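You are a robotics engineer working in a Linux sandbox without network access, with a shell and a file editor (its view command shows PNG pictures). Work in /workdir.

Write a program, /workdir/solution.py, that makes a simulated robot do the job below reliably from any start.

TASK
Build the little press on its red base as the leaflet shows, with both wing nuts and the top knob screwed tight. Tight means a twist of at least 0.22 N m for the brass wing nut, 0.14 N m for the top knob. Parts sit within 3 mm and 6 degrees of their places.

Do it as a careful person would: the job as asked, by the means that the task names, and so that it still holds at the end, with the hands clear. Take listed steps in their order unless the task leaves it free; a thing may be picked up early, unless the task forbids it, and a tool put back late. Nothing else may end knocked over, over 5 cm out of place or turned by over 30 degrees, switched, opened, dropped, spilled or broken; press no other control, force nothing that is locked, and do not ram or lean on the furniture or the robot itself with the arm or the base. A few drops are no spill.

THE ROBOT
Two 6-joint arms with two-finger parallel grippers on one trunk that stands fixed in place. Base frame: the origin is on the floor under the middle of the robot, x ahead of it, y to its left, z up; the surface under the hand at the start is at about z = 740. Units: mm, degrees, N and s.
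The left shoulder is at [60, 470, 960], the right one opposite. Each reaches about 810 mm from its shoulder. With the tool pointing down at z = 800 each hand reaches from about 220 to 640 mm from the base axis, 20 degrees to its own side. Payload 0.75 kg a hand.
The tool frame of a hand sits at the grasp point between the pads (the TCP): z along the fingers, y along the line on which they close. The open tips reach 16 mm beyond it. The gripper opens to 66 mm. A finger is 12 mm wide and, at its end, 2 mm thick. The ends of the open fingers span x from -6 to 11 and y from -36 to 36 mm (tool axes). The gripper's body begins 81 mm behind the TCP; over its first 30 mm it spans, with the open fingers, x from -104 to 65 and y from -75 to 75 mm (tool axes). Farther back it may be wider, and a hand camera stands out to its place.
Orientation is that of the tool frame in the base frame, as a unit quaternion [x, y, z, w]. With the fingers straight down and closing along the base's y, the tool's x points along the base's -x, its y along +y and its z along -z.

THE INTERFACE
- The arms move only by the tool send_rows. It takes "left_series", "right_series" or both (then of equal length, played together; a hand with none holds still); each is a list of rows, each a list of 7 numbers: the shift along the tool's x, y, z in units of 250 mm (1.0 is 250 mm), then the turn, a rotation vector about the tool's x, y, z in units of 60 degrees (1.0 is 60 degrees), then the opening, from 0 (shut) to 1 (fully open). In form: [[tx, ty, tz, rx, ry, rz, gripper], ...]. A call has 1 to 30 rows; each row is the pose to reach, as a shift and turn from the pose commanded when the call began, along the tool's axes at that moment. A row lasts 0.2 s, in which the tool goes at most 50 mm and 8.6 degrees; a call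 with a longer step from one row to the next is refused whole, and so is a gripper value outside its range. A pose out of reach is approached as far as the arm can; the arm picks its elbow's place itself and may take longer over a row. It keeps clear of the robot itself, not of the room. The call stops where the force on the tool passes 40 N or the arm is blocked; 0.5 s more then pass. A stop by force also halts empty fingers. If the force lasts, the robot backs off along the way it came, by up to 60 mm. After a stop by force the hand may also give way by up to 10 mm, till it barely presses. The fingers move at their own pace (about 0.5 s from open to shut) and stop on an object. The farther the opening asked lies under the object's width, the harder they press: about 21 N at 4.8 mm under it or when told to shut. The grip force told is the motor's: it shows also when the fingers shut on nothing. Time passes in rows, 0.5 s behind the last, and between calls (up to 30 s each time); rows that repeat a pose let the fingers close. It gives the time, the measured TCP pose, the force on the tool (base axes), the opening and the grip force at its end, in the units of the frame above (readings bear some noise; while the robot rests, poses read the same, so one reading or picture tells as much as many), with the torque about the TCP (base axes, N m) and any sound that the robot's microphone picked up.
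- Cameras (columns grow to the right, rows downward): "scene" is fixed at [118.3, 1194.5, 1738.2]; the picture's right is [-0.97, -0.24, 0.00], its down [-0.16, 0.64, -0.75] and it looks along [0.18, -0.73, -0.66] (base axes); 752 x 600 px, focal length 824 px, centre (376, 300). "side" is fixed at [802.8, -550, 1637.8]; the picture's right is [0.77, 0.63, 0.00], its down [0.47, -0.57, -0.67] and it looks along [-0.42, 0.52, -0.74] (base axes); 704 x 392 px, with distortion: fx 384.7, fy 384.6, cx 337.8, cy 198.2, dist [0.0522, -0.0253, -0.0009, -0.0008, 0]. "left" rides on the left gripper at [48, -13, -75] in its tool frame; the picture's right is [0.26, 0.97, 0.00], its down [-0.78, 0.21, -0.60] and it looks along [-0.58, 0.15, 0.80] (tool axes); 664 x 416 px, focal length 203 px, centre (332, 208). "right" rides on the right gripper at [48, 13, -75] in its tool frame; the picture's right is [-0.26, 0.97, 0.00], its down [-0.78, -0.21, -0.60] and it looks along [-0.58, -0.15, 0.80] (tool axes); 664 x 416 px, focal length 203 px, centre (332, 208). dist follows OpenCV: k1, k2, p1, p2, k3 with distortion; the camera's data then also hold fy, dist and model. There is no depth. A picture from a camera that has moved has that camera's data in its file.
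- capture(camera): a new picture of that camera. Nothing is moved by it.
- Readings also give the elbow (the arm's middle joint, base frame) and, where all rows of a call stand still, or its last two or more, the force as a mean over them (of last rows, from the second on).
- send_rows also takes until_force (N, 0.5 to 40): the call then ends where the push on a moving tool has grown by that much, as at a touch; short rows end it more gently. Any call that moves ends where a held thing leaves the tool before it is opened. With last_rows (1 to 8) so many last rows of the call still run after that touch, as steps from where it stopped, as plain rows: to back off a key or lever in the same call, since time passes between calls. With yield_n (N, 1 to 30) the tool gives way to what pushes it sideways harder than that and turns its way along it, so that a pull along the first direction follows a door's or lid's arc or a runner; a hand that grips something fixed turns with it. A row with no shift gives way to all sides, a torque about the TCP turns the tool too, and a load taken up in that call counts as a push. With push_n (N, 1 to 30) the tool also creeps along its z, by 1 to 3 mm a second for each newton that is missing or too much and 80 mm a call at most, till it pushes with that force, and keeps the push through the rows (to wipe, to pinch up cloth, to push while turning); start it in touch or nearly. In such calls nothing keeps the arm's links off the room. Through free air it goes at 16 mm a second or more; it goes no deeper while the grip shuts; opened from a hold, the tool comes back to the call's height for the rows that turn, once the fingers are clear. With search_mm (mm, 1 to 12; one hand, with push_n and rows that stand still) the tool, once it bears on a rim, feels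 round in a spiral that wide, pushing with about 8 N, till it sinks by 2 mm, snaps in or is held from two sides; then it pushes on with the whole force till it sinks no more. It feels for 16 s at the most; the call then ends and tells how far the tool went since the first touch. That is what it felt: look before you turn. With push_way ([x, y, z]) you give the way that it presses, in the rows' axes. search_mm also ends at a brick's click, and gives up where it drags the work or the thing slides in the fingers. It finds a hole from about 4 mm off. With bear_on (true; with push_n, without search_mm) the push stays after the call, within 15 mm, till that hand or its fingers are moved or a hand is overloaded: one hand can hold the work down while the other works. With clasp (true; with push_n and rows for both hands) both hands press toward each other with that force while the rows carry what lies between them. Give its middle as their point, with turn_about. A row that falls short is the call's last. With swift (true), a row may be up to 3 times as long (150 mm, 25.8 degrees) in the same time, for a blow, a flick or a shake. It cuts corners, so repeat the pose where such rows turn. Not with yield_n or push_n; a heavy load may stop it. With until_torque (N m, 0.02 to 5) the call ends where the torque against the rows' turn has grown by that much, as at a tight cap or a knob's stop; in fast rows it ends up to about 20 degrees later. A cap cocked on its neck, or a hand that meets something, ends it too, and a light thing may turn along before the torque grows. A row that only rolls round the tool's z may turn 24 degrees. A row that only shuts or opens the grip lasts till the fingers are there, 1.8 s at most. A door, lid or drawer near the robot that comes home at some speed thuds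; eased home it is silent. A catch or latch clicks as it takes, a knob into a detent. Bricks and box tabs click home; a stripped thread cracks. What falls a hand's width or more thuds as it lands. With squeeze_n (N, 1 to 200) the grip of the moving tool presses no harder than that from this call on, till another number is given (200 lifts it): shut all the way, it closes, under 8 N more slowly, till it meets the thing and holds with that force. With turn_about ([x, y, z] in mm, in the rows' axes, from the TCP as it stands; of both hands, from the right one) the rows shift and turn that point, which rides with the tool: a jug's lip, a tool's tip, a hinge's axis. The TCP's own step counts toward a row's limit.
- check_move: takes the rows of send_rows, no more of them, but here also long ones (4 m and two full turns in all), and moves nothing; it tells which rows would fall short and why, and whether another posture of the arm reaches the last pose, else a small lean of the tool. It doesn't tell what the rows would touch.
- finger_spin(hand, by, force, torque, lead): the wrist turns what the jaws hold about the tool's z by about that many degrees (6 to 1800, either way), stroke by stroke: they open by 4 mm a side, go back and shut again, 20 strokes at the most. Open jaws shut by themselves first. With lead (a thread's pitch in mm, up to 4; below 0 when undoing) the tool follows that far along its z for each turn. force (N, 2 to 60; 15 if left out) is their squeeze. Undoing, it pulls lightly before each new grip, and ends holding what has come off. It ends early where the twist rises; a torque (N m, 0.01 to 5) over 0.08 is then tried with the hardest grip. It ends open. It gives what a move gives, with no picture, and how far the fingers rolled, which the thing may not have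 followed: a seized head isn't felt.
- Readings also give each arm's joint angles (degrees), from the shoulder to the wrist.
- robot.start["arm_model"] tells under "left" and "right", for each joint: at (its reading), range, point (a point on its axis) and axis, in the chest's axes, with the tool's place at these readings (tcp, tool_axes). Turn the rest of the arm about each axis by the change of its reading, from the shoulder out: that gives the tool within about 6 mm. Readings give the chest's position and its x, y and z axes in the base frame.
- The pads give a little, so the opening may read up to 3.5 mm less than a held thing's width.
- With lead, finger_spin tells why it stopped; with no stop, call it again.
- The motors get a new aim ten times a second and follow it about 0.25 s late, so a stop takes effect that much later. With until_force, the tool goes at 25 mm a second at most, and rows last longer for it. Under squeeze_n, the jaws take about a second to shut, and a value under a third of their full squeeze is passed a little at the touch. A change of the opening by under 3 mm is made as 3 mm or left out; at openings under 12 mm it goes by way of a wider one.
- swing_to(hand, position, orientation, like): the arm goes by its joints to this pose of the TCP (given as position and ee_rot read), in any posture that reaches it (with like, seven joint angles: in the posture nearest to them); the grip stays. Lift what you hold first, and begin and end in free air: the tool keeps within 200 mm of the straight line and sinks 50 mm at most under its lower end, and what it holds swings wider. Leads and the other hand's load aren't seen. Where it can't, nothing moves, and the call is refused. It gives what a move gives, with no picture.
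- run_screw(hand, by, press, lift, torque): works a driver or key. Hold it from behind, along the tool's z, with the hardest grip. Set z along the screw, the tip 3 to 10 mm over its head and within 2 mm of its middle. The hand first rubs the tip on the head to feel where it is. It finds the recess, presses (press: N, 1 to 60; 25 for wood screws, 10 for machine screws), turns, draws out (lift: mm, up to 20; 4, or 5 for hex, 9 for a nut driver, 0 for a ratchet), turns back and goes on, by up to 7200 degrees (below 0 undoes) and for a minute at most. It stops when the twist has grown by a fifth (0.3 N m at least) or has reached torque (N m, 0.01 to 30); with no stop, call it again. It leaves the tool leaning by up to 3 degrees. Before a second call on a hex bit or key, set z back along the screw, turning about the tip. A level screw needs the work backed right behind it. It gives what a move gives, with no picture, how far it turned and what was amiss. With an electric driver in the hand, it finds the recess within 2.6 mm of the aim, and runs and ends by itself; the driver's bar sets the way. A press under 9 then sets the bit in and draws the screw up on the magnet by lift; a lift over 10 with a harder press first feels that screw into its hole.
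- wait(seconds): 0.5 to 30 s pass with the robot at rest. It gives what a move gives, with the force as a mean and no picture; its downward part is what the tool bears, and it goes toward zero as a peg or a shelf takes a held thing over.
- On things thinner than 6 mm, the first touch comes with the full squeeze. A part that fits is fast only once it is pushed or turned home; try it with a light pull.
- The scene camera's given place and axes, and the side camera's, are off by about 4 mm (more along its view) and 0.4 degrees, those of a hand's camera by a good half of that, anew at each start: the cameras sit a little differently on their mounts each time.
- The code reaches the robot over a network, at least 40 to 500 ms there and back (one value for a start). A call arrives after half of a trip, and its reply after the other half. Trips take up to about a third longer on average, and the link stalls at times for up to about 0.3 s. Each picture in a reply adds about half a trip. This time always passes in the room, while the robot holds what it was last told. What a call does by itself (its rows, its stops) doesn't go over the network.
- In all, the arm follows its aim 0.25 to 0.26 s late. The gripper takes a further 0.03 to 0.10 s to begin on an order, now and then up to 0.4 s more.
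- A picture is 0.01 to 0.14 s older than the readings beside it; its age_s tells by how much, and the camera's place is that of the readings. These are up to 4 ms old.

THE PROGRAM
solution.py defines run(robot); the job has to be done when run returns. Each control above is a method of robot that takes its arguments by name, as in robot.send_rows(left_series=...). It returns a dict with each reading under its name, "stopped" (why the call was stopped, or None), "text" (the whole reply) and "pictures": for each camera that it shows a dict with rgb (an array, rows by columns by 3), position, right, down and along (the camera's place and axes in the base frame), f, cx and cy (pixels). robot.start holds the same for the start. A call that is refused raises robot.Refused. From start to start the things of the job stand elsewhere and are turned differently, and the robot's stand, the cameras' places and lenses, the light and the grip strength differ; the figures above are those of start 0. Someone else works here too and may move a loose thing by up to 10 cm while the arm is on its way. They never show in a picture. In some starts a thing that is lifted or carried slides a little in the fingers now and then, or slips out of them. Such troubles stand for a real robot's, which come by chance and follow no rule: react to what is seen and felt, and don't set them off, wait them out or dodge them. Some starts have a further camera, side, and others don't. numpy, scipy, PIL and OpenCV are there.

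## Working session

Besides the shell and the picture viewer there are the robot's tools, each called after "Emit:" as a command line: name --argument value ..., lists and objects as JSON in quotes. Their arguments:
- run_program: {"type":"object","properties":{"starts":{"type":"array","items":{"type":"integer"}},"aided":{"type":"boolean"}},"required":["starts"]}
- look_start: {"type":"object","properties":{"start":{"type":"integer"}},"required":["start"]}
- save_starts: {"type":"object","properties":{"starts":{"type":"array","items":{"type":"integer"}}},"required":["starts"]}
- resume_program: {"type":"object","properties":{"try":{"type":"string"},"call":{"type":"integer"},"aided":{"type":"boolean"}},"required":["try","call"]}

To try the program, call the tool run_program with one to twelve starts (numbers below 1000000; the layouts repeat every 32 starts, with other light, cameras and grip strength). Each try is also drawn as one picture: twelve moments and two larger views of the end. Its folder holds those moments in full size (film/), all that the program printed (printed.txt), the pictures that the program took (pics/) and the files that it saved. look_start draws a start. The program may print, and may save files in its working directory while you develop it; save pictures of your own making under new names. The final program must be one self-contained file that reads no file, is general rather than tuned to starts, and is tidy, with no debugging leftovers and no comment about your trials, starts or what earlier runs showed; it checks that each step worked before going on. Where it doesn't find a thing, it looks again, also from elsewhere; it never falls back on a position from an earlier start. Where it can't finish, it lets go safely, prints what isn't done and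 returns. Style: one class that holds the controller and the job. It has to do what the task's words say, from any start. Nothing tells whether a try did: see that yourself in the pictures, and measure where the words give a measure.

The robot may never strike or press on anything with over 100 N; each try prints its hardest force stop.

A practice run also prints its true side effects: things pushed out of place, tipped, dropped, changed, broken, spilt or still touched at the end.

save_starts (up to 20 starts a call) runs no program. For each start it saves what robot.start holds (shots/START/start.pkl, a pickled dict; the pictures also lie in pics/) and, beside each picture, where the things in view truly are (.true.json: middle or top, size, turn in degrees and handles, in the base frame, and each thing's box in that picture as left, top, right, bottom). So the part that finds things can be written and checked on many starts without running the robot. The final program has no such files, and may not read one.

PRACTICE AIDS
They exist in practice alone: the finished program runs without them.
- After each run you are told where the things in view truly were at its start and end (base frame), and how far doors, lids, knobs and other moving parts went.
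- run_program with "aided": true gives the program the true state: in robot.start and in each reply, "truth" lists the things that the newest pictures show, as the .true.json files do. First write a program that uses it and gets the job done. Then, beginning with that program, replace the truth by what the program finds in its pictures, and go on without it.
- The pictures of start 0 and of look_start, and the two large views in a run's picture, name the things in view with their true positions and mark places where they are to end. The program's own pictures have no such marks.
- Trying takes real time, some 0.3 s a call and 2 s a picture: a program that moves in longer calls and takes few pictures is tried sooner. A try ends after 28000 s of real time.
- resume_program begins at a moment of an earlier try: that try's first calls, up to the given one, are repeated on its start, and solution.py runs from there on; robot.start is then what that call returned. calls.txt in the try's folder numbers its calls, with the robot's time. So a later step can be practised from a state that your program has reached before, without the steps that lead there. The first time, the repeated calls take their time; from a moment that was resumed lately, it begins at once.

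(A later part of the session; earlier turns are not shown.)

```bash
cd /workdir; cat dev/src/10_head.py dev/src/20_shapes.py
```

```text
"""Builds the little press on its red base.

Each arm is calibrated against the base with its hand camera. Every part is found
by its colours, measured by fitting a model of it to the edges in a picture, carried
(by way of the table where one grip cannot do it) and guided home by sight.
Lengths are in mm and angles in degrees; a pose is a 4 x 4 matrix.
"""
from functools import cache
from itertools import pairwise
from types import SimpleNamespace

import cv2
import numpy as np
from scipy.optimize import least_squares
from scipy.spatial import ConvexHull, cKDTree
from scipy.spatial.transform import Rotation

X, Y, Z = range(3)
TABLE_Z = 740.0


# ------------------------------------------------------------------ poses

def shift(x=0.0, y=0.0, z=0.0):
    offset = np.stack(np.broadcast_arrays(x, y, z), -1)
    pose = np.tile(np.eye(4), offset.shape[:-1] + (1, 1))
    pose[..., :3, 3] = offset
    return pose


def turn(axis, degrees):
    angle = np.radians(degrees)
    i, j = (axis + 1) % 3, (axis + 2) % 3
    pose = np.tile(np.eye(4), np.shape(angle) + (1, 1))
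    pose[..., i, i] = pose[..., j, j] = np.cos(angle)
    pose[..., j, i] = np.sin(angle)
    pose[..., i, j] = -np.sin(angle)
    return pose


def inverse(pose):
    return np.linalg.inv(pose)


def apply(pose, points):
    return np.asarray(points, float) @ np.swapaxes(pose[..., :3, :3], -1, -2) + (
        pose[:3, 3] if pose.ndim == 2 else pose[..., None, :3, 3])


def from_twist(twist):
    """The pose for a shift and a rotation vector."""
    pose = shift(*twist[:3])
    pose[:3, :3] = Rotation.from_rotvec(twist[3:], degrees=True).as_matrix()
    return pose


def to_twist(pose):
    spin = Rotation.from_matrix(pose[..., :3, :3]).as_rotvec(degrees=True)
    return np.concatenate([pose[..., :3, 3], spin], -1)


def from_axes(position, axes):
    pose = shift(*position)
    pose[:3, :3] = Rotation.from_matrix(np.transpose(axes)).as_matrix()
    return pose


def carry_over(pose):
    """The matrix that takes twists from the frame at pose into the frame it is given in."""
    axes = pose[:3, :3]
    lever = np.radians(np.cross(pose[:3, 3], axes.T).T)
    return np.block([[axes, lever], [np.zeros((3, 3)), axes]])


def spread(*sigmas):
    return np.diag(np.square(np.array(sigmas, float)))


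def yaw_of(pose):
    return np.degrees(np.arctan2(pose[1, 0], pose[0, 0]))


def tilt_of(pose):
    return np.degrees(np.arccos(np.clip(pose[..., 2, 2], -1, 1)))


def wrap(degrees, period=360):
    return (degrees + period / 2) % period - period / 2


# ------------------------------------------------------------------ the arms

DOWN = turn(Y, 180)
UPPER_ARM = shift(60, 0, 300)
FOREARM = shift(z=300)
HAND = shift(z=200)
FULL_GAP = 66.0
FINGERTIP = np.array([3.6, 0.0, 16.0])
JOINT_LOW = np.array([-120, -95, 26, -120, 14, -170])
JOINT_HIGH = np.array([120, 66, 165, 120, 121, 170])


def link_poses(joints):
    """Upper arm, forearm and tool, seen from the shoulder."""
    waist, shoulder, elbow, twist, pitch, roll = np.moveaxis(joints, -1, 0)
    upper = turn(Z, waist) @ turn(Y, shoulder)
    fore = upper @ UPPER_ARM @ turn(Y, elbow)
    return upper, fore, fore @ FOREARM @ turn(Z, twist) @ turn(Y, pitch) @ turn(Z, roll) @ HAND


def forward(joints):
    return link_poses(joints)[2]


def backward(tool):
    """The joint angles for tool poses seen from the shoulder; NaN where out of reach."""
    x, y, z = np.moveaxis((tool @ inverse(HAND))[..., :3, 3], -1, 0)
    upper, fore = np.linalg.norm(UPPER_ARM[:3, 3]), FOREARM[2, 3]
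    span = np.sqrt(x * x + y * y + z * z)
    line = np.degrees(np.arctan2(np.hypot(x, y), z))
    with np.errstate(invalid='ignore'):
        above = np.degrees(np.arccos((upper ** 2 + span ** 2 - fore ** 2) / (2 * upper * span)))
        below = np.degrees(np.arccos((fore ** 2 + span ** 2 - upper ** 2) / (2 * fore * span)))
    waist = np.degrees(np.arctan2(y, x))
    shoulder = line - above - np.degrees(np.arctan2(UPPER_ARM[0, 3], UPPER_ARM[2, 3]))
    wrist = turn(Y, -line - below) @ turn(Z, -waist) @ tool
    twist = np.degrees(np.arctan2(wrist[..., 1, 2], wrist[..., 0, 2]))
    roll = np.degrees(np.arctan2(wrist[..., 2, 1], -wrist[..., 2, 0]))
    return np.stack([waist, shoulder, line + below - shoulder, twist, tilt_of(wrist), roll], -1)


def room_in_joints(joints):
    """Degrees left to the nearest joint limit; below zero where the posture is not to be had."""
    room = np.minimum(joints - JOINT_LOW, JOINT_HIGH - joints).min(-1)
    return np.nan_to_num(room, nan=-99.0)


def joint_play(joints):
    """By how much each motor's aim leads its joint: the middle and half the width of that band."""
    upper, fore, tool = link_poses(joints)
    elbow, wrist = fore[:3, 3], (fore @ FOREARM)[:3, 3]
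    weights = [(0.7 * elbow, 7.8), ((elbow + wrist) / 2, 9.8), (0.6 * wrist + 0.4 * tool[:3, 3], 9.8)]
    pitch_axis = (fore @ turn(Z, joints[3]))[:3, Y]
    hinges = [(0, np.zeros(3), upper[:3, Y]), (1, elbow, upper[:3, Y]),
              (2, wrist, fore[:3, Z]), (2, wrist, pitch_axis)]
    load = np.zeros(6)
    load[1:5] = [sum(np.cross(at - pivot, (0, 0, -weight)) @ axis for at, weight in weights[first:]) / 1000
                 for first, pivot, axis in hinges]
    middle = -np.array([0, 0.12, 0.11, 0.9, 0.3, 0]) * load
    half = np.array([0.13, 0.15, 0.1, 0.13, 0.25, 0.12]) + np.array([0, 0.07, 0.1, 0.3, 0.1, 0]) * np.abs(load)
    return middle, half


# ------------------------------------------------------------------ models of the things

GROUND, RED, SHADE, WOOD, BRASS, BLACK, STEEL, FINGER, HOLE = range(9)
PAINTS = np.array([[1, 1, 1], [.85, .28, .33], [.36, .07, .09], [1.05, .74, .55],
                   [.9, .66, .18], [.25, .27, .32], [1, 1, 1.15], [.3, .3, .36], [.3, .3, .35]])
OPPONENT = np.array([[.4, .45, .15], [1.3, -1.3, 0], [.7, .7, -1.4]], np.float32)


def box(x0, x1, y0, y1, z0, z1):
    return np.array([[x, y, z] for x in (x0, x1) for y in (y0, y1) for z in (z0, z1)], float)


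def lathe(profile, sides=24, x=0.0, y=0.0):
    angles = np.arange(sides) * 2 * np.pi / sides
    return np.array([[x + r * np.cos(a), y + r * np.sin(a), z] for r, z in profile for a in angles])


def rod(radius, z0, z1, sides=20, x=0.0, y=0.0):
    return lathe([(radius, z0), (radius, z1)], sides, x, y)


def arc(r0, r1, z0, z1, first, last, count):
    section = box(r0, r1, 0, 0, z0, z1)[[0, 1, 4, 5]]
    cuts = apply(turn(Z, np.linspace(first, last, count + 1)), section)
    return [np.vstack(pair) for pair in zip(cuts, cuts[1:])]


def make_shape(pieces, step=2.0):
    """A body of convex pieces, each (corners, paint) or (corners, top paint, side paint).

    Holds the planes of the faces, for casting rays, and points along the edges, for fitting.
    """
    planes, first, paint, samples = [], [], [], []
    for number, (corners, *paints) in enumerate(pieces):
        hull = ConvexHull(corners)
        alike = (np.abs(hull.equations[:, None] - hull.equations) * [1, 1, 1, .02]).max(2) < 2e-3
        faces, face_of = np.unique(alike.argmax(1), return_inverse=True)
        face_of = face_of + len(planes)
        first.append(len(planes))
        planes += list(hull.equations[faces])
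        paint += [paints[0] if plane[2] > .5 else paints[-1] for plane in hull.equations[faces]]
        for a, neighbours in enumerate(hull.neighbors):
            for opposite, b in enumerate(neighbours):
                if a < b and face_of[a] != face_of[b]:
                    start, end = corners[np.delete(hull.simplices[a], opposite)]
                    length = np.linalg.norm(end - start)
                    count = max(1, round(length / step))
                    samples += [[*(start + (end - start) * (k + .5) / count), *(end - start) / length,
                                 face_of[a], face_of[b], number] for k in range(count)]
    samples, planes = np.array(samples), np.array(planes, np.float32)
    faces = samples[:, 6:8].astype(int)
    return SimpleNamespace(
        pieces=[piece[0] for piece in pieces], corners=np.vstack([piece[0] for piece in pieces]),
        planes=planes, first=np.array(first), paint=np.array(paint),
        owner=np.repeat(np.arange(len(first)), np.diff(first + [len(planes)])),
        points=samples[:, :3], along=samples[:, 3:6], faces=faces, piece=samples[:, 8].astype(int),
        sharp=(planes[faces[:, 0], :3] * planes[faces[:, 1], :3]).sum(1) < .88)


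FLOOR_Z = 14.0
POST_Y = 88.0
STAVE_RADIUS = 50.0


def base_pieces():
    red = arc(69.5, 74.9, FLOOR_Z, 26.2, -172.5, 172.5, 16)
    for slot in range(0, 360, 72):
        red += arc(40.7, 44.7, FLOOR_Z, 19.3, slot - 26.2, slot + 26.2, 6)
        red += arc(55.1, 60.5, FLOOR_Z, 21.5, slot - 26.2, slot + 26.2, 6)
    steel = []
    for side in (-1, 1):
        red += [box(-15.7, 15.7, side * 65, side * 120.2, 0, 10),
                box(-97.5, -68.5, side * 9.2, side * 12.5, FLOOR_Z, 22.2)]
        steel += [rod(7, 10, 123.7, 16, y=side * POST_Y),
                  lathe([(3.3, 123.7), (3.3, 153), (1.8, 155)], 16, y=side * POST_Y)]
    return ([(piece, RED, SHADE) for piece in red] + [(piece, STEEL) for piece in steel]
            + [(rod(72.4, 0, FLOOR_Z, 32), SHADE), (box(-97.5, -68.5, -12.5, 12.5, 10, FLOOR_Z), SHADE)])


def plate_pieces():
    radii = [ring + side for ring in (31, 26, 21, 16, 11) for side in (0.8, -0.8)]
    holes = [(rod(radius, 2, 3.02 + 0.02 * k, 24), STEEL if k % 2 else HOLE) for k, radius in enumerate(radii)]
    return holes + [(rod(40, 0, 3, 40), STEEL), (rod(4, 3, 13, 16), STEEL), (rod(7.7, 13, 27), STEEL)]


def stave_pieces():
    slat = [(box(46.3, 54.3, -8.8, 8.8, 0, 80), WOOD),
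            (box(54.3, 56.3, -10.5, 10.5, 17.3, 24.6), BLACK), (box(54.3, 56.3, -10.5, 10.5, 47, 57.6), BLACK)]
    return [(apply(shift(-STAVE_RADIUS) @ turn(Z, angle), corners), paint)
            for angle in (-22, 0, 22) for corners, paint in slat]


def beam_pieces():
    holes = [(rod(4, 70.5, 71.55, 16, x=x), BLACK) for x in (-POST_Y, POST_Y)]
    return holes + [(rod(43.3, 0, 11.5, 32), WOOD), (box(-105, 105, -16, 16, 50.3, 71.5), WOOD),
                    (rod(14.8, 11.5, 17.6), BLACK), (rod(6.5, 17.6, 90, 16), STEEL),
                    (rod(11, 71.5, 73), BRASS), (rod(8.7, 90, 92.5), STEEL),
                    (box(-4.7, 4.7, -4.7, 4.7, 92.5, 106), STEEL), (rod(2.5, 106, 115, 12), STEEL)]


def wheel_pieces():
    pieces = arc(37.1, 45, 0, 11.1, 0, 360, 24)
    for quarter in turn(Z, np.arange(4) * 90):
        pieces += [apply(quarter, box(5, 12, -12, 12, 0, 11.1)), apply(quarter, box(12, 38, -2.8, 2.8, 2.8, 8))]
    return [(piece, RED) for piece in pieces]


def nut_pieces():
    wing = [(7.3, 1), (16.6, 6.5), (20.3, 11.4), (20.8, 18.2), (17.3, 22.3), (12.6, 21.6), (8, 15.2)]
    return [(rod(8.5, 0, 11.3), BRASS)] + [
        (np.array([[side * x, y, z] for x, z in wing for y in (-1.5, 1.5)]), BRASS) for side in (-1, 1)]


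def leaflet_pieces():
    cuts = [(y, 265 * (y + 96.5) / 193) for y in np.linspace(-96.5, 96.5, 17)]
    return [(np.array([[x, y, z - under] for x in (-210, 210) for y, z in pair for under in (0, 2)]), STEEL)
            for pair in pairwise(cuts)]


def finger_pieces(gap):
    root = [(18.7, y, -34.9) for y in (7.1, 24.6)]
    wedge = ([(x, y, 16.2) for x in (-1.25, 8.5) for y in (0, 1.6)] + root
             + [(-26.1, y, -52.6) for y in (7, 23)] + [(x, y, -57.5) for x in (-22.7, 20.5) for y in (7.2, 24)])
    knuckle = root + [(17.8 + 9.9 * np.cos(a), y, -49.3 + 9.9 * np.sin(a))
                      for a in np.radians(np.arange(-90, 60, 20)) for y in (7.1, 26)]
    pieces = np.array(wedge), np.array(knuckle), box(-18.5, 20.5, 7.7, 23.7, -80, -57)
    return [((piece + (0, gap / 2, 0)) * (1, side, 1), FINGER) for side in (1, -1) for piece in pieces]


SHAPES = {
    'base': make_shape(base_pieces(), 2.5),
    'leaflet': make_shape(leaflet_pieces(), 10),
    'plate': make_shape(plate_pieces(), 1.5),
    'stave': make_shape(stave_pieces()),
    'hoop': make_shape([(piece, STEEL) for piece in arc(56.5, 59.7, 0, 16, 0, 360, 40)], 3),
    'beam': make_shape(beam_pieces()),
    'nut': make_shape(nut_pieces(), 1.0),
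    'wheel': make_shape(wheel_pieces()),
    'knob': make_shape([(rod(13, 11.5, 22, 24), BLACK), (rod(7, 0, 11.5, 16), BRASS)], 1.0),
}
```

```bash
cd /workdir; cat dev/src/30_vision.py dev/src/35_find.py dev/src/40_room.py
```

```text
# ------------------------------------------------------------------ measuring in pictures

def given_pose(picture):
    return from_axes(picture['position'], [picture[axis] for axis in ('right', 'down', 'along')])


def make_view(picture, pose):
    """A picture freed of distortion and colour cast, taken by a camera at pose."""
    rgb, focal = picture['rgb'], picture['f']
    centre = np.array([picture['cx'], picture['cy']]) - 0.5
    if picture.get('dist') is not None:
        lens, plain = (np.array([[focal, 0, centre[0]], [0, fy, centre[1]], [0, 0, 1]])
                       for fy in (picture.get('fy', focal), focal))
        rgb = cv2.undistort(rgb, lens, np.array(picture['dist']), None, plain)
    view = SimpleNamespace(rgb=rgb, focal=focal, centre=centre, size=np.array(rgb.shape[1::-1]), pose=pose,
                           hidden=np.zeros(rgb.shape[:2], np.uint8))
    x, y = np.mgrid[260:640:8, -600:600:8].reshape(2, -1)
    pixels, seen = pixels_of(view, apply(inverse(pose), np.c_[x, y, np.full(x.shape, TABLE_Z)]))
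    colours = pick_pixels(rgb, pixels[seen]).astype(float)
    colours = colours[(colours.min(1) > 55) & (colours.min(1) > 0.6 * colours.max(1))]
    white = np.median(colours, 0) if len(colours) > 10 else np.array([150, 148, 132])
    view.white = white
    view.tones = (rgb / white).astype(np.float32) @ OPPONENT.T
    return view


def project(view, points):
    return points[..., :2] / np.maximum(points[..., 2:], 1) * view.focal + view.centre


def pick_pixels(image, pixels):
    column, row = np.moveaxis(np.clip(pixels.round(), 0, np.array(image.shape[1::-1]) - 1).astype(int), -1, 0)
    return image[row, column]


def pixels_of(view, points):
    """Where points of the camera's frame lie in the picture, and which of them do so clear of the fingers."""
    pixels = project(view, points)
    inside = (points[..., 2] > 15) & ((pixels >= 2) & (pixels < view.size - 3)).all(-1)
    return pixels, inside & (pick_pixels(view.hidden, pixels) == 0)


def hide_fingers(view, mount, gap):
    for corners, _ in finger_pieces(gap):
        outline = project(view, apply(inverse(mount), corners)).round().astype(np.int32)
        cv2.fillConvexPoly(view.hidden, cv2.convexHull(outline), 1)
    view.hidden = cv2.dilate(view.hidden, np.ones((5, 5), np.uint8))


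def cast_rays(shape, eye, rays):
    """How far each ray runs till it meets the shape, and the face that it meets."""
    height = (shape.planes[:, :3] @ eye + shape.planes[:, 3]).astype(np.float32)[:, None]
    depth, face = np.full(len(rays), np.inf), np.zeros(len(rays), int)
    for start in range(0, len(rays), 500):
        some = slice(start, start + 500)
        slope = shape.planes[:, :3] @ rays[some].T.astype(np.float32)
        slope[slope == 0] = 1e-9
        crossing = -height / slope
        entering = np.where(slope < 0, crossing, -np.inf)
        enter = np.maximum.reduceat(entering, shape.first)
        leave = np.minimum.reduceat(np.where(slope > 0, crossing, np.inf), shape.first)
        enter[(enter > leave) | (enter < 0)] = np.inf
        depth[some] = enter.min(0)
        face[some] = np.where(shape.owner[:, None] == enter.argmin(0), entering, -np.inf).argmax(0)
    return depth, face


def trace(view, bodies, pixels):
    """What the pixels would show of bodies, a list of (shape, pose seen from the camera)."""
    count = len(pixels)
    rays = np.c_[(pixels - view.centre) / view.focal, np.ones(count)]
    hit = SimpleNamespace(depth=np.full(count, 1e6), paint=np.full(count, GROUND), normal=np.zeros((count, 3)),
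                          body=np.full(count, -1), piece=np.full(count, -1))
    for number, (shape, pose) in enumerate(bodies):
        corners = project(view, apply(pose, shape.corners))
        near = np.flatnonzero(((pixels >= corners.min(0)) & (pixels <= corners.max(0))).all(1))
        depth, face = cast_rays(shape, inverse(pose)[:3, 3], rays[near] @ pose[:3, :3])
        front = depth < hit.depth[near]
        near, face = near[front], face[front]
        hit.depth[near], hit.paint[near], hit.body[near] = depth[front], shape.paint[face], number
        hit.normal[near], hit.piece[near] = shape.planes[face, :3] @ pose[:3, :3].T, shape.owner[face]
    return hit


def expected_edges(view, shape, pose, others, most=1200):
    """The edge points of a shape that should show, with their directions and changes of colour."""
    facing = (shape.planes[:, :3] @ inverse(pose)[:3, 3] + shape.planes[:, 3] > 0)[shape.faces].sum(1)
    index = np.flatnonzero((facing == 1) | ((facing == 2) & shape.sharp))
    index = index[pixels_of(view, apply(pose, shape.points[index]))[1]]
    index = index[np.linspace(0, len(index) - 1, min(most, len(index))).astype(int)]
    points = apply(pose, shape.points[index])
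    pixels, depth = project(view, points), points[:, 2]
    along = project(view, points + 0.1 * shape.along[index] @ pose[:3, :3].T) - pixels
    length = np.linalg.norm(along, axis=1) + 1e-12
    across = along[:, ::-1] * (1, -1) / length[:, None]
    hit = trace(view, [(shape, pose), *others], np.vstack([pixels - across / 2, pixels + across / 2]))
    far, paint, body, piece = (np.reshape(a, (2, -1)) for a in (hit.depth, hit.paint, hit.body, hit.piece))
    normal = hit.normal.reshape(2, -1, 3)
    slack, stretch = 1 + 2.5 * depth / view.focal, length * 10 * depth / view.focal
    keep = ((body == 0) & (piece == shape.piece[index])).any(0) & (far.min(0) > depth - slack) & (stretch > 0.3)
    keep &= (paint[0] != paint[1]) | ((normal[0] * normal[1]).sum(1) < 0.85) | (np.ptp(far, axis=0) > slack + 2)
    keep &= (paint != SHADE).any(0)
    change = (PAINTS[paint[1]] - PAINTS[paint[0]]) @ OPPONENT.T
    change[(paint == STEEL).any(0) & (paint != HOLE).all(0)] = 0
    change /= np.linalg.norm(change, axis=1)[:, None] + 1e-9
    weight = np.where(paint[0] != paint[1], 1, 0.4) * np.minimum(1, stretch)
    return SimpleNamespace(points=points[keep], pixels=pixels[keep], across=across[keep],
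                           change=change[keep], weight=weight[keep])


def edge_strength(edges, slopes):
    """How well colour slopes (per edge point, in the last but one axis) match what is expected."""
    return np.where(edges.change.any(1), (slopes * edges.change).sum(-1), np.linalg.norm(slopes, axis=-1))


def find_edges(view, edges, reach):
    """How far across each expected edge the real one lies, in pixels, and how plain it is."""
    steps = np.arange(-reach - 1, reach + 1.01, 0.5)
    line = edges.pixels + edges.across * steps[:, None, None]
    beside = edges.across[:, ::-1] * (-1, 1)
    tones = sum(cv2.remap(view.tones, (line + k * beside).astype(np.float32), None, cv2.INTER_CUBIC,
                          borderMode=cv2.BORDER_REPLICATE) for k in (-1, 0, 1)) / 3
    strength = edge_strength(edges, tones[2:] - tones[:-2])
    before, here, after, steps = strength[:-2], strength[1:-1], strength[2:], steps[2:-2]
    peak = (here >= after) & (here > before) & (here > 0.015) & (pick_pixels(view.hidden, line[2:-2]) == 0)
    merit = peak * np.sqrt(np.abs(here)) * np.exp(-0.5 * (steps[:, None] / (0.7 * reach)) ** 2)
    best = merit.argmax(0), np.arange(merit.shape[1])
    before, here, after = before[best], here[best], after[best]
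    fine = 0.25 * np.clip((before - after) / np.minimum(before - 2 * here + after, -1e-9), -1, 1)
    return steps[best[0]] + fine, peak[best] * here ** 2 / (here ** 2 + 0.06 ** 2)


def edge_slopes(view, edges, pose):
    """By how many pixels each edge moves across itself per twist of the shape in its own frame."""
    points, depth = edges.points, edges.points[:, 2:]
    pull = np.c_[edges.across, -(edges.across * points[:, :2]).sum(1, keepdims=True) / depth] * view.focal / depth
    return np.c_[pull @ pose[:3, :3], np.radians(np.cross(points - pose[:3, 3], pull)) @ pose[:3, :3]]


def best_slide(view, edges, slides):
    """Of the given shifts in the camera's frame, the one that lays the edges best on the picture's."""
    some = np.linspace(0, len(edges.weight) - 1, min(200, len(edges.weight))).astype(int)
    edges = SimpleNamespace(**{name: values[some] for name, values in vars(edges).items()})
    smooth = cv2.GaussianBlur(view.tones, (0, 0), 1.0)
    pixels = project(view, edges.points + slides[:, None]).astype(np.float32)
    slopes = sum(cv2.remap(cv2.Sobel(smooth, -1, 1 - k, k) / 8, pixels, None, cv2.INTER_NEAREST)
                 * edges.across[:, k:k + 1].astype(np.float32) for k in (0, 1))
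    merit = np.tanh(edge_strength(edges, slopes) / 0.08) * (pick_pixels(view.hidden, pixels) == 0)
    return slides[(merit @ edges.weight).argmax()]


def fit_shape(view, shape, guess, doubt, others=(), search=0.0, reaches=(5, 3, 2, 2)):
    """Fits a shape to a picture, from a guess with covariance doubt (for twists in the shape's frame).

    All poses are in the base frame. The guess is first slid by up to search mm across the line of sight.
    """
    from_base = inverse(view.pose)
    others = [(other, from_base @ pose) for other, pose in others]
    guess = pose = from_base @ guess
    fit = SimpleNamespace(pose=view.pose @ guess, quality=0.0, weight=0.0, knowledge=np.zeros((6, 6)))
    edges = expected_edges(view, shape, pose, others)
    if search and len(edges.weight) >= 8:
        middle = edges.points.mean(0)
        steps = np.arange(-search, search + 0.01, max(search / 18, 1.2 * middle[2] / view.focal))
        pose = shift(*best_slide(view, edges, np.stack(np.meshgrid(steps, steps), -1).reshape(-1, 2)
                                 @ np.linalg.svd(middle[None])[2][1:])) @ pose
        edges = expected_edges(view, shape, pose, others)
    prior = inverse(doubt)
    for number, reach in enumerate(reaches):
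        if number:
            edges = expected_edges(view, shape, pose, others)
        if len(edges.weight) < 8:
            return fit
        offsets, plainness = find_edges(view, edges, reach)
        slopes, home, step = edge_slopes(view, edges, pose), to_twist(inverse(pose) @ guess), np.zeros(6)
        for _ in range(6):
            weight = edges.weight * plainness / (1 + ((offsets - slopes @ step) / (0.3 * reach)) ** 2) ** 2
            knowledge = slopes.T @ (slopes * weight[:, None])
            step = np.linalg.solve(knowledge + prior, slopes.T @ (weight * offsets) + prior @ home)
        pose = pose @ from_twist(step)
    agreement = plainness * np.exp(-0.5 * ((offsets - slopes @ step) / 0.7) ** 2)
    fit.pose, fit.knowledge, fit.weight = view.pose @ pose, knowledge, edges.weight.sum()
    fit.quality = agreement @ edges.weight / fit.weight
    return fit


def fit_mount(picture, mount, gap):
    """Where the hand camera truly sits on the tool, from the look of the fingers."""
    view = make_view(picture, given_pose(picture))
    view.pose = mount
    fingers = make_shape(finger_pieces(gap), 1.5)
    edges = expected_edges(view, fingers, inverse(mount), ())
    edges.weight = edges.weight * edges.change.any(1)
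    slide = best_slide(view, edges, np.mgrid[-6:6.1:0.6, -6:6.1:0.6, -10:10.1:1].reshape(3, -1).T)
    lever = carry_over(mount)
    fit = fit_shape(view, fingers, shift(*mount[:3, :3] @ slide), lever @ spread(2, 2, 2, .2, .2, .2) @ lever.T,
                    reaches=(6, 4, 3, 2, 2))
    return inverse(fit.pose) @ mount, fit.quality


# ------------------------------------------------------------------ finding things

def find_base(views):
    x, y = np.mgrid[250:700:3, -400:400:3]
    score = np.zeros(x.shape, np.float32)
    disc = np.hypot(*np.mgrid[-93:94:3, -93:94:3])
    kernel = (disc < 72) / (disc < 72).sum() - 0.5 * (disc > 80) / (disc > 80).sum()
    for view in views:
        pixels, seen = pixels_of(view, apply(inverse(view.pose), np.stack([x, y, np.full(x.shape, TABLE_Z + 18)], -1)))
        c = np.log(pick_pixels(view.rgb, pixels) / view.white + 0.05)
        red = np.clip((c[..., 0] - c[..., 1] - 0.35 - np.maximum(c[..., 1] - c[..., 2], 0)) / 0.25, 0, 1) * seen
        score += cv2.filter2D(red.astype(np.float32), -1, kernel)
    best = np.unravel_index(score.argmax(), score.shape)
    return shift(x[best], y[best], TABLE_Z), score.max() / len(views)


# ------------------------------------------------------------------ room to move

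MAP_CORNER, MAP_CELL, MAP_SIZE = np.array([100, -900]), 2.0, np.array([450, 900])
MARGINS = np.array([0, 2, 4, 6, 8, 10, 12, 14, 16, 19, 22, 26, 32])
THICK = 10
ROBOT_STAND = [box(0, 175, -680, 680, 0, 835), rod(95, 0, 1000, x=60, y=470), rod(95, 0, 1000, x=60, y=-470)]


def height_map(bodies):
    """For each of the margins, the height above which a point keeps that far from all bodies."""
    heights = np.full(MAP_SIZE, TABLE_Z - 7, np.float32)
    pieces = ROBOT_STAND + [apply(pose, piece) for shape, pose in bodies for piece in shape.pieces]
    for corners in sorted(pieces, key=lambda corners: corners[:, 2].max()):
        cells = ((corners[:, :2] - MAP_CORNER) / MAP_CELL)[:, ::-1]
        cv2.fillConvexPoly(heights, cv2.convexHull((cells * 16).round().astype(np.int32)),
                           float(corners[:, 2].max()), shift=4)
    heights, layers = heights.round().astype(np.int16), []
    for margin in MARGINS:
        size = 2 * int(margin / MAP_CELL) + 1
        layers.append(cv2.dilate(heights, cv2.getStructuringElement(cv2.MORPH_ELLIPSE, (size, size))) + int(margin))
    return np.stack(layers, -1)


def clearance(layers, points):
    """How far each cloud of points (the last but one axis) keeps from the bodies; -2 if it meets one."""
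    cells = np.clip(((points[..., :2] - MAP_CORNER) / MAP_CELL + 0.5).astype(int), 0, MAP_SIZE - 1)
    heights = layers.reshape(-1, len(MARGINS)).take(cells[..., 0] * MAP_SIZE[1] + cells[..., 1], 0)
    clear = (points[..., 2:].astype(np.int16) >= heights).all(-2).sum(-1)
    return np.r_[-2, MARGINS][clear]


def thinned(points, step):
    return points[np.unique((points / step).round(), axis=0, return_index=True)[1]]


def thick_points(*bounds):
    """Points whose balls of radius THICK cover the surface of a box."""
    bounds = np.reshape(bounds, (3, 2)) + (THICK, -THICK)
    axes = [np.linspace(low, high, int(np.ceil((high - low) / (1.5 * THICK))) + 1) for low, high in bounds]
    points = np.stack(np.meshgrid(*axes), -1).reshape(-1, 3)
    return points[(points[:, :, None] == bounds).any((1, 2))]


ONE_FINGER = make_shape(finger_pieces(0)[:2], 5).points
ONE_FINGER = np.vstack([thinned(ONE_FINGER, 6), box(-1.25, 8.5, 0, 1.6, 16, 16)[::2]])
HAND_BODY = np.vstack([thick_points(-48, 23, -79, 79, -105, -72), thick_points(13, 69, -30, 30, -99, -64),
                       thick_points(-114, -38, -26, 26, -138, -88), thick_points(-40, 36, -36, 36, -235, -110)])
FOREARM_BODY = thick_points(22, 42, -42, 42, 50, 340)


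def finger_points(gap):
    finger = ONE_FINGER + np.multiply.outer(gap / 2, [[0, 1, 0]])
    return np.concatenate([finger, finger * (1, -1, 1)], -2)


def arm_clearance(arm, joints, points, layers):
    """The clearance of forearm, hand and the points that ride with the tool, for each posture."""
    _, fore, tool = link_poses(joints + arm.offsets)
    tool = arm.stand @ tool
    body = np.concatenate([apply(tool, HAND_BODY), apply(arm.stand @ fore, FOREARM_BODY)], -2)
    return np.minimum(clearance(layers, apply(tool, points)), clearance(layers, body) - THICK)


def tool_pose(arm, joints=None):
    return arm.stand @ forward((arm.joints if joints is None else joints) + arm.offsets)


def joints_for(arm, tool):
    return backward(inverse(arm.stand) @ tool) - arm.offsets


def straight(arm, start, goal):
    """The postures along a straight line between two tool poses."""
    way, spin = goal[:3, 3] - start[:3, 3], to_twist(inverse(start) @ goal)[3:]
    count = int(max(np.linalg.norm(way) / 25, np.linalg.norm(spin) / 7)) + 1
    poses = [shift(*way * k) @ start @ from_twist(np.r_[0, 0, 0, spin * k]) for k in np.arange(1, count + 1) / count]
    path = joints_for(arm, np.array(poses))
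    if room_in_joints(path).min() < -14:
        raise Setback('out of reach')
    return path


def find_path(arm, goal, points, layers):
    """Postures that lead from where the arm is to the goal posture through free air, or None."""
    def near(joints):
        tool = tool_pose(arm, joints)
        inward = (arm.shoulder[:3, 3] - tool[:3, 3]) * (1, 1, 0)
        inward /= np.linalg.norm(inward)
        tools = [shift(*inward * back + (0, 0, up)) @ tool for up in (25, 60, 110, 170) for back in (0, 50, 130)]
        drawn_in = [(joints[0], *posture, joints[5]) for posture in ((-20, 105, 0, 90), (-5, 85, 0, 65))]
        postures = np.vstack([joints_for(arm, np.array(tools)), drawn_in])
        return [joints, *postures[room_in_joints(postures) > -7]]

    def length(a, b):
        return np.linalg.norm((a - b) * (9, 9, 7, 4, 4, 1.5))

    @cache
    def cost(a, b):
        span = length(nodes[a], nodes[b])
        postures = np.linspace(nodes[a], nodes[b], int(span / 12) + 2)[1:]
        clear = arm_clearance(arm, postures, points, layers)
        tools = tool_pose(arm, postures)
        aside = np.min([np.linalg.norm(tools[:, :2, 3] - end[:2, 3], axis=1) for end in ends], 0)
        low = np.maximum(TABLE_Z + 100 - apply(tools, points)[..., 2].min(1), 0) * (aside > 60)
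        awkward = np.square(22 - clear) / 8 + low / 15 + 1e3 * (clear < 0)
        if arm.held:
            awkward += np.square(np.maximum(min(map(tilt_of, ends)) - tilt_of(tools), 0) / 12)
            awkward += np.maximum(tools[:, 2, 3] - TABLE_Z - 220, 0) / 60
        return span + 60 * (span > 0) + span * awkward.mean()

    ends = tool_pose(arm), tool_pose(arm, goal)
    nodes = near(arm.joints)
    middle = len(nodes)
    nodes += near(goal)
    routes = [(0, a, b, middle) for a in range(middle) for b in range(middle, len(nodes))]
    best, least = None, np.inf
    for span, route in sorted((sum(length(nodes[a], nodes[b]) for a, b in pairwise(route)), route) for route in routes):
        if span >= least:
            break
        total = 0
        for a, b in pairwise(route):
            total += cost(a, b) if total < least else 0
        if total < least:
            best, least = route, total
    return [nodes[b] for a, b in pairwise(best) if a != b] if least < 4e4 else None
```

```bash
cd /workdir; cat dev/src/50_plan.py dev/src/60_control.py
```

```text
# ------------------------------------------------------------------ grasps and plans

PAD = np.array([3.6, 0.0, 11.0])
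RELAY_COST = 5.0


def around(angles, x=0.0, z=0.0):
    """Places at radius x and height z whose y lies along the radius."""
    return turn(Z, np.array(angles, float)) @ shift(x, 0, z) @ turn(Z, -90)


def grasp_family(places, width, most_lean, cost=0.0, final=True):
    """Tool poses that close along the y of the places. Only final ones are true enough to fit a part with."""
    leans = np.unique(np.linspace(-most_lean, most_lean, 2 * round(most_lean / 10.5) + 1))
    return [(place @ turn(Z, half) @ turn(Y, lean) @ DOWN @ shift(*-PAD), width, cost, final)
            for place in places for half in (0, 180) for lean in leans]


def resting(shape, tilt):
    """The pose of a shape, tilted so, that lies on the table with its middle over the origin."""
    corners = apply(tilt, shape.corners)
    return shift(*-(corners.min(0) + corners.max(0))[:2] / 2, -corners[:, 2].min()) @ tilt


def make_kind(name, period, lift, spare, grasps, axis=X, rests=(0,), puts=((0, 0),)):
    """period: the turn after which the part fits again; lift: how high over its place it is brought in;
    spare: how much wider than the part the fingers open; rests: the tilts about axis in which it may lie;
    puts: the tilts in which it may be set down, each with the one in which it then comes to rest."""
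    shape = SHAPES[name]
    points = thinned(shape.points, 7)
    grasps = [grasp for grasp in grasps if cKDTree(points).query(apply(grasp[0], HAND_BODY))[0].min() > THICK + 8]
    poses, widths, costs, final = (np.array(column) for column in zip(*grasps))
    return SimpleNamespace(name=name, shape=shape, points=points, radius=np.hypot(*points[:, :2].T).max(),
                           turns=turn(Z, np.arange(0, 360, period)), lift=lift, spare=spare,
                           rests=np.array([resting(shape, turn(axis, tilt)) for tilt in rests]),
                           stands=np.array([[resting(shape, turn(axis, tilt)) for tilt in put] for put in puts]),
                           grasps=poses, widths=widths, costs=costs, final=final)


HALF_ROUND = range(0, 180, 30)
KINDS = {kind.name: kind for kind in (
    make_kind('plate', 15, 35, 24, grasp_family(around(HALF_ROUND, z=18), 15.4, 52)),
    make_kind('stave', 360, 30, 20, grasp_family(shift(-STAVE_RADIUS) @ around([0], 50.3, 70), 8, 70)
              + grasp_family(shift(-STAVE_RADIUS) @ around([-22, 22], 50.3, 70), 8, 70, 0.7)
              + grasp_family([shift(-3.5, 0, 70)], 57, 63, 4, False)),
    make_kind('hoop', 20, 40, 20, grasp_family(around(range(0, 360, 20), 58.1, 10), 3.2, 42)),
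    make_kind('beam', 180, 55, 24, grasp_family(around([90], z=59), 32, 63)
              + grasp_family(around(HALF_ROUND, z=82), 13, 63, 2, False)),
    make_kind('nut', 15, 25, 16, grasp_family(around([0], z=14.5), 41.5, 168)
              + grasp_family([shift(z=5.6) @ turn(X, -90)], 11.3, 52, 2, False),
              X, (0, 90, 119), ((0, 0), (15, 0), (30, 0), (90, 119), (119, 119))),
    make_kind('wheel', 90, 35, 18, grasp_family(around([a + b for a in (22, 45, 68) for b in range(0, 360, 90)], 41, 7), 8, 50)),
    make_kind('knob', 15, 25, 20, grasp_family(around(HALF_ROUND, z=18), 26, 52)))}


def station_costs(arm, tools, gaps, lift, layers, leeway):
    """How awkward each tool pose is, with the way up from it; infinite where it is not to be had."""
    joints = joints_for(arm, tools)
    room = np.minimum(room_in_joints(joints), room_in_joints(joints_for(arm, shift(z=lift) @ tools)))
    lean = 180 - tilt_of(tools)
    costs = np.square(np.maximum(10 - room, 0) / 7) + np.square(lean / 30) + np.square(joints[..., 5] / 170)
    costs = np.where((room >= -5) & (lean < 75), costs, np.inf)
    open_ones = np.flatnonzero(np.isfinite(costs))
    gaps, joints = np.broadcast_to(gaps, costs.shape).ravel(), joints.reshape(-1, 6)
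    for first in range(0, len(open_ones), 300):
        some = open_ones[first:first + 300]
        clear = arm_clearance(arm, joints[some], finger_points(gaps[some]), layers)
        costs.ravel()[some] += np.where(clear < 0, np.inf, 12 * np.square(np.maximum(1 - clear / leeway, 0)))
    return costs


def grasp_costs(arms, kind, poses, spare, lift, layers, leeway=8):
    """The cost of each grasp on a part at each of the poses: poses by arms by grasps."""
    tools, gaps = poses[:, None] @ kind.grasps, np.minimum(kind.widths + spare, FULL_GAP)
    return np.stack([station_costs(arm, tools, gaps, lift, layers, leeway) for arm in arms], 1)


def free_spots(kind, layers, count=12):
    """Poses on the table, spread out, at which a part may be set down."""
    taken = (layers[..., 0] > TABLE_Z).astype(np.uint8)
    free = cv2.distanceTransform(1 - taken, cv2.DIST_L2, 3) * MAP_CELL - kind.radius
    spots = np.mgrid[290:580:10, -420:421:10].reshape(2, -1).T
    spots = spots[spots[:, 0] > 265 + min(kind.radius, 60)]
    free = free[tuple(((spots - MAP_CORNER) / MAP_CELL).astype(int).T)]
    merit = np.where(free > 14, np.minimum(free, 45) - np.abs(spots[:, 1]) / 12 - spots[:, 0] / 20, -np.inf)
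    chosen = []
    while len(chosen) < count and np.isfinite(merit.max()):
        chosen.append(spots[merit.argmax()])
        merit[np.linalg.norm(spots - chosen[-1], axis=1) < 85] = -np.inf
    yaws = np.arange(0, 360, 30) if len(kind.grasps) < 100 else np.arange(0, 360, 72)
    return np.array([shift(*spot, TABLE_Z) @ turn(Z, yaw) for spot in chosen for yaw in yaws]).reshape(-1, 4, 4)


def plan_carry(arms, part, goals, at_goals, layers, relays):
    """The first leg of the best way to bring a part to one of the goals, whose grasp costs are given."""
    kind = part.kind
    at_start = grasp_costs(arms, kind, part.pose[None], kind.spare, 15, layers)[0] + kind.costs + part.shunned
    direct = np.where(kind.final & (tilt_of(part.pose) < 10), at_goals, np.inf)
    targets, rests, onward = goals, goals, direct
    if relays and RELAY_COST + at_start.min() < (at_start + direct).min():
        spots = free_spots(kind, layers)
        puts, stands = (np.concatenate([spots @ stand for stand in kind.stands[:, k]]) for k in (0, 1))
        at_puts = grasp_costs(arms, kind, puts, kind.spare, 15, layers)
        at_stands = at_puts[cKDTree(puts.reshape(-1, 16)).query(stands.reshape(-1, 16))[1]] + kind.costs
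        finish = np.where(kind.final & (tilt_of(stands) < 10)[:, None, None], at_goals.min(0), np.inf)
        via = np.full(at_puts.shape, np.inf)
        for _ in range(3):
            rest = (at_stands + np.minimum(finish, via.min(0, initial=np.inf))).min((1, 2), keepdims=True)
            via = at_puts + rest + RELAY_COST
        targets, rests, onward = (np.concatenate(both) for both in ((goals, puts), (goals, stands), (direct, via)))
    total = at_start + onward
    target, arm, grasp = np.unravel_index(total.argmin(), total.shape)
    return SimpleNamespace(part=part, cost=total.min(), arm=arms[arm], choice=(arm, grasp), grasp=kind.grasps[grasp],
                           width=kind.widths[grasp], target=targets[target], rest=rests[target],
                           final=target < len(goals))


# ------------------------------------------------------------------ the controller and the job

PARKED = np.array([28.0, -28, 113, 0, 95, 0])


class Setback(Exception):
    """A step that did not work."""


class PressBuilder:
    def __init__(self, robot):
        self.robot = robot
        self.arms = [self.make_arm(side, robot.start) for side in ('left', 'right')]
        self.base = self.leaflet = None
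        self.parts = []

    # -------------------------------------------------------------- arms and their calibration

    @staticmethod
    def read_pose(reply, side):
        pose = shift(*reply[side + '_position'])
        pose[:3, :3] = Rotation.from_quat(reply[side + '_ee_rot']).as_matrix()
        return pose

    def make_arm(self, side, start):
        shoulder = shift(*np.add(start['chest position'], start['arm_model'][side]['point'][1]))
        tool, picture, gap = self.read_pose(start, side), start['pictures'][side], start[side + '_finger_gap']
        given_mount = inverse(tool) @ given_pose(picture)
        mount, _ = fit_mount(picture, given_mount, gap)
        joints = backward(inverse(shoulder) @ tool)
        return SimpleNamespace(
            side=side, sign=np.sign(shoulder[1, 3]), shoulder=shoulder, given_mount=given_mount, seen_mount=mount,
            stand=shoulder, offsets=np.zeros(6), mount=mount, errors=np.zeros(15), sightings=[],
            joints=joints, aim=joints + joint_play(joints)[0], gap=gap, opening=1.0, reply=start,
            held=None, grip=None, parked=False, free_force=3.5)

    def calibrate(self, arm):
        """Fits the joints' zeros, the arm's stand and the camera's turn to all sightings of the base."""
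        joints, seen, weights = (np.array(column) for column in zip(*arm.sightings))
        usual = np.array([1.5, 1.5, 1.5, 3, 2, 2, 7, 7, 5, .5, .5, .1, .2, .2, .2])

        def misfit(errors):
            arm.offsets, arm.stand = errors[:6], arm.shoulder @ from_twist(errors[6:12])
            arm.mount = shift(*FINGERTIP) @ from_twist(np.r_[0, 0, 0, errors[12:]]) @ shift(*-FINGERTIP) @ arm.seen_mount
            gaps = to_twist(inverse(self.base) @ tool_pose(arm, joints) @ arm.mount @ seen)
            gaps = np.einsum('nij,nj->ni', weights, gaps)
            return np.r_[(gaps / (1 + np.square(gaps).sum(1, keepdims=True) / 200) ** 0.25).ravel(), errors / usual]

        arm.errors = least_squares(misfit, arm.errors, x_scale=usual, max_nfev=20).x
        misfit(arm.errors)

    # -------------------------------------------------------------- moving

    def send(self, arm, aims, hold=0, quick_roll=False, **options):
        """Plays the motors' aims as rows. Returns why the arm stopped short, or None."""
        poses, last = [], arm.aim
        for aim in aims:
            for count in range(1, 200):
                steps = forward(np.linspace(last, aim, count + 1))
                strides = to_twist(inverse(steps[:-1]) @ steps[1:])
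                if (np.linalg.norm(strides[:, :3], axis=1).max() < (28 if arm.held else 45)
                        and np.linalg.norm(strides[:, 3:], axis=1).max() < (22 if quick_roll else 8.3)):
                    break
            poses += list(steps[1:])
            last = aim
        poses += poses[-1:] * hold
        origin = forward(arm.aim)
        for first in range(0, len(poses), 30):
            twists = to_twist(inverse(origin) @ np.array(poses[first:first + 30])) / np.repeat([250, 60], 3)
            rows = [[*map(float, twist), float(arm.opening)] for twist in twists]
            self.take_readings(arm, self.robot.send_rows(**{arm.side + '_series': rows}, **options))
            if arm.reply['stopped']:
                arm.aim = arm.joints.copy()
                return arm.reply['stopped']
            origin = poses[first + len(rows) - 1]
        arm.aim = last
        return None

    def take_readings(self, arm, reply):
        arm.reply, arm.gap = reply, reply[arm.side + '_finger_gap']
        arm.joints = backward(inverse(arm.shoulder) @ self.read_pose(reply, arm.side))

    def drive(self, arm, path, free=True, ease=False, **options):
        """Takes the joints along a path, leading each by the play that its friction leaves.

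        With ease the motors end in the middle of their play, so that the tool pushes on nothing.
        """
        middle, half = joint_play(arm.joints)
        side = np.clip((arm.aim - arm.joints - middle) / half, -1, 1)
        aims, last = [], arm.joints
        for joints in path:
            side = np.clip(side + 4 * (joints - last), -1, 1)
            middle, half = joint_play(joints)
            aims.append(joints + middle + side * half * (not ease))
            last = joints
        stopped = self.send(arm, aims, **options)
        if free and not stopped and not ease:
            arm.aim = arm.aim + 0.4 * (arm.joints - last)
        return stopped

    @staticmethod
    def set_opening(arm, gap):
        """Has the fingers go to this gap with the next move."""
        arm.opening = float(np.clip(gap / FULL_GAP, 0, 1))

    def set_gap(self, arm, gap, **options):
        self.set_opening(arm, gap)
        self.send(arm, [arm.aim], **options)

    def look(self, arm):
        picture = self.robot.capture(camera=arm.side)['pictures'][arm.side]
        joints = backward(inverse(arm.shoulder) @ given_pose(picture) @ inverse(arm.given_mount))
        arm.joints = joints
        view = make_view(picture, tool_pose(arm) @ arm.mount)
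        hide_fingers(view, arm.mount, arm.gap)
        return view

    def sight_base(self, arm, view, others=()):
        """Measures the base in a hand's picture and refines that arm's calibration with it."""
        known = len(arm.sightings) >= 3
        fit = fit_shape(view, SHAPES['base'], self.base, spread(20, 20, 20, 5, 5, 5), others,
                        search=8 if known else 50, reaches=(4, 3, 2, 2) if known else (10, 7, 5, 3, 2, 2))
        if fit.quality > 0.4 and fit.weight > 200:
            seen = inverse(view.pose) @ fit.pose
            lever = carry_over(inverse(seen))
            doubt = inverse(fit.knowledge + 1e-3 * np.eye(6)) + lever @ spread(.4, .4, .4, .1, .1, .1) @ lever.T
            arm.sightings.append((arm.joints, seen, inverse(np.linalg.cholesky(doubt))))
            self.calibrate(arm)
            view.pose = tool_pose(arm) @ arm.mount
            fit.pose = view.pose @ seen
        return fit
```

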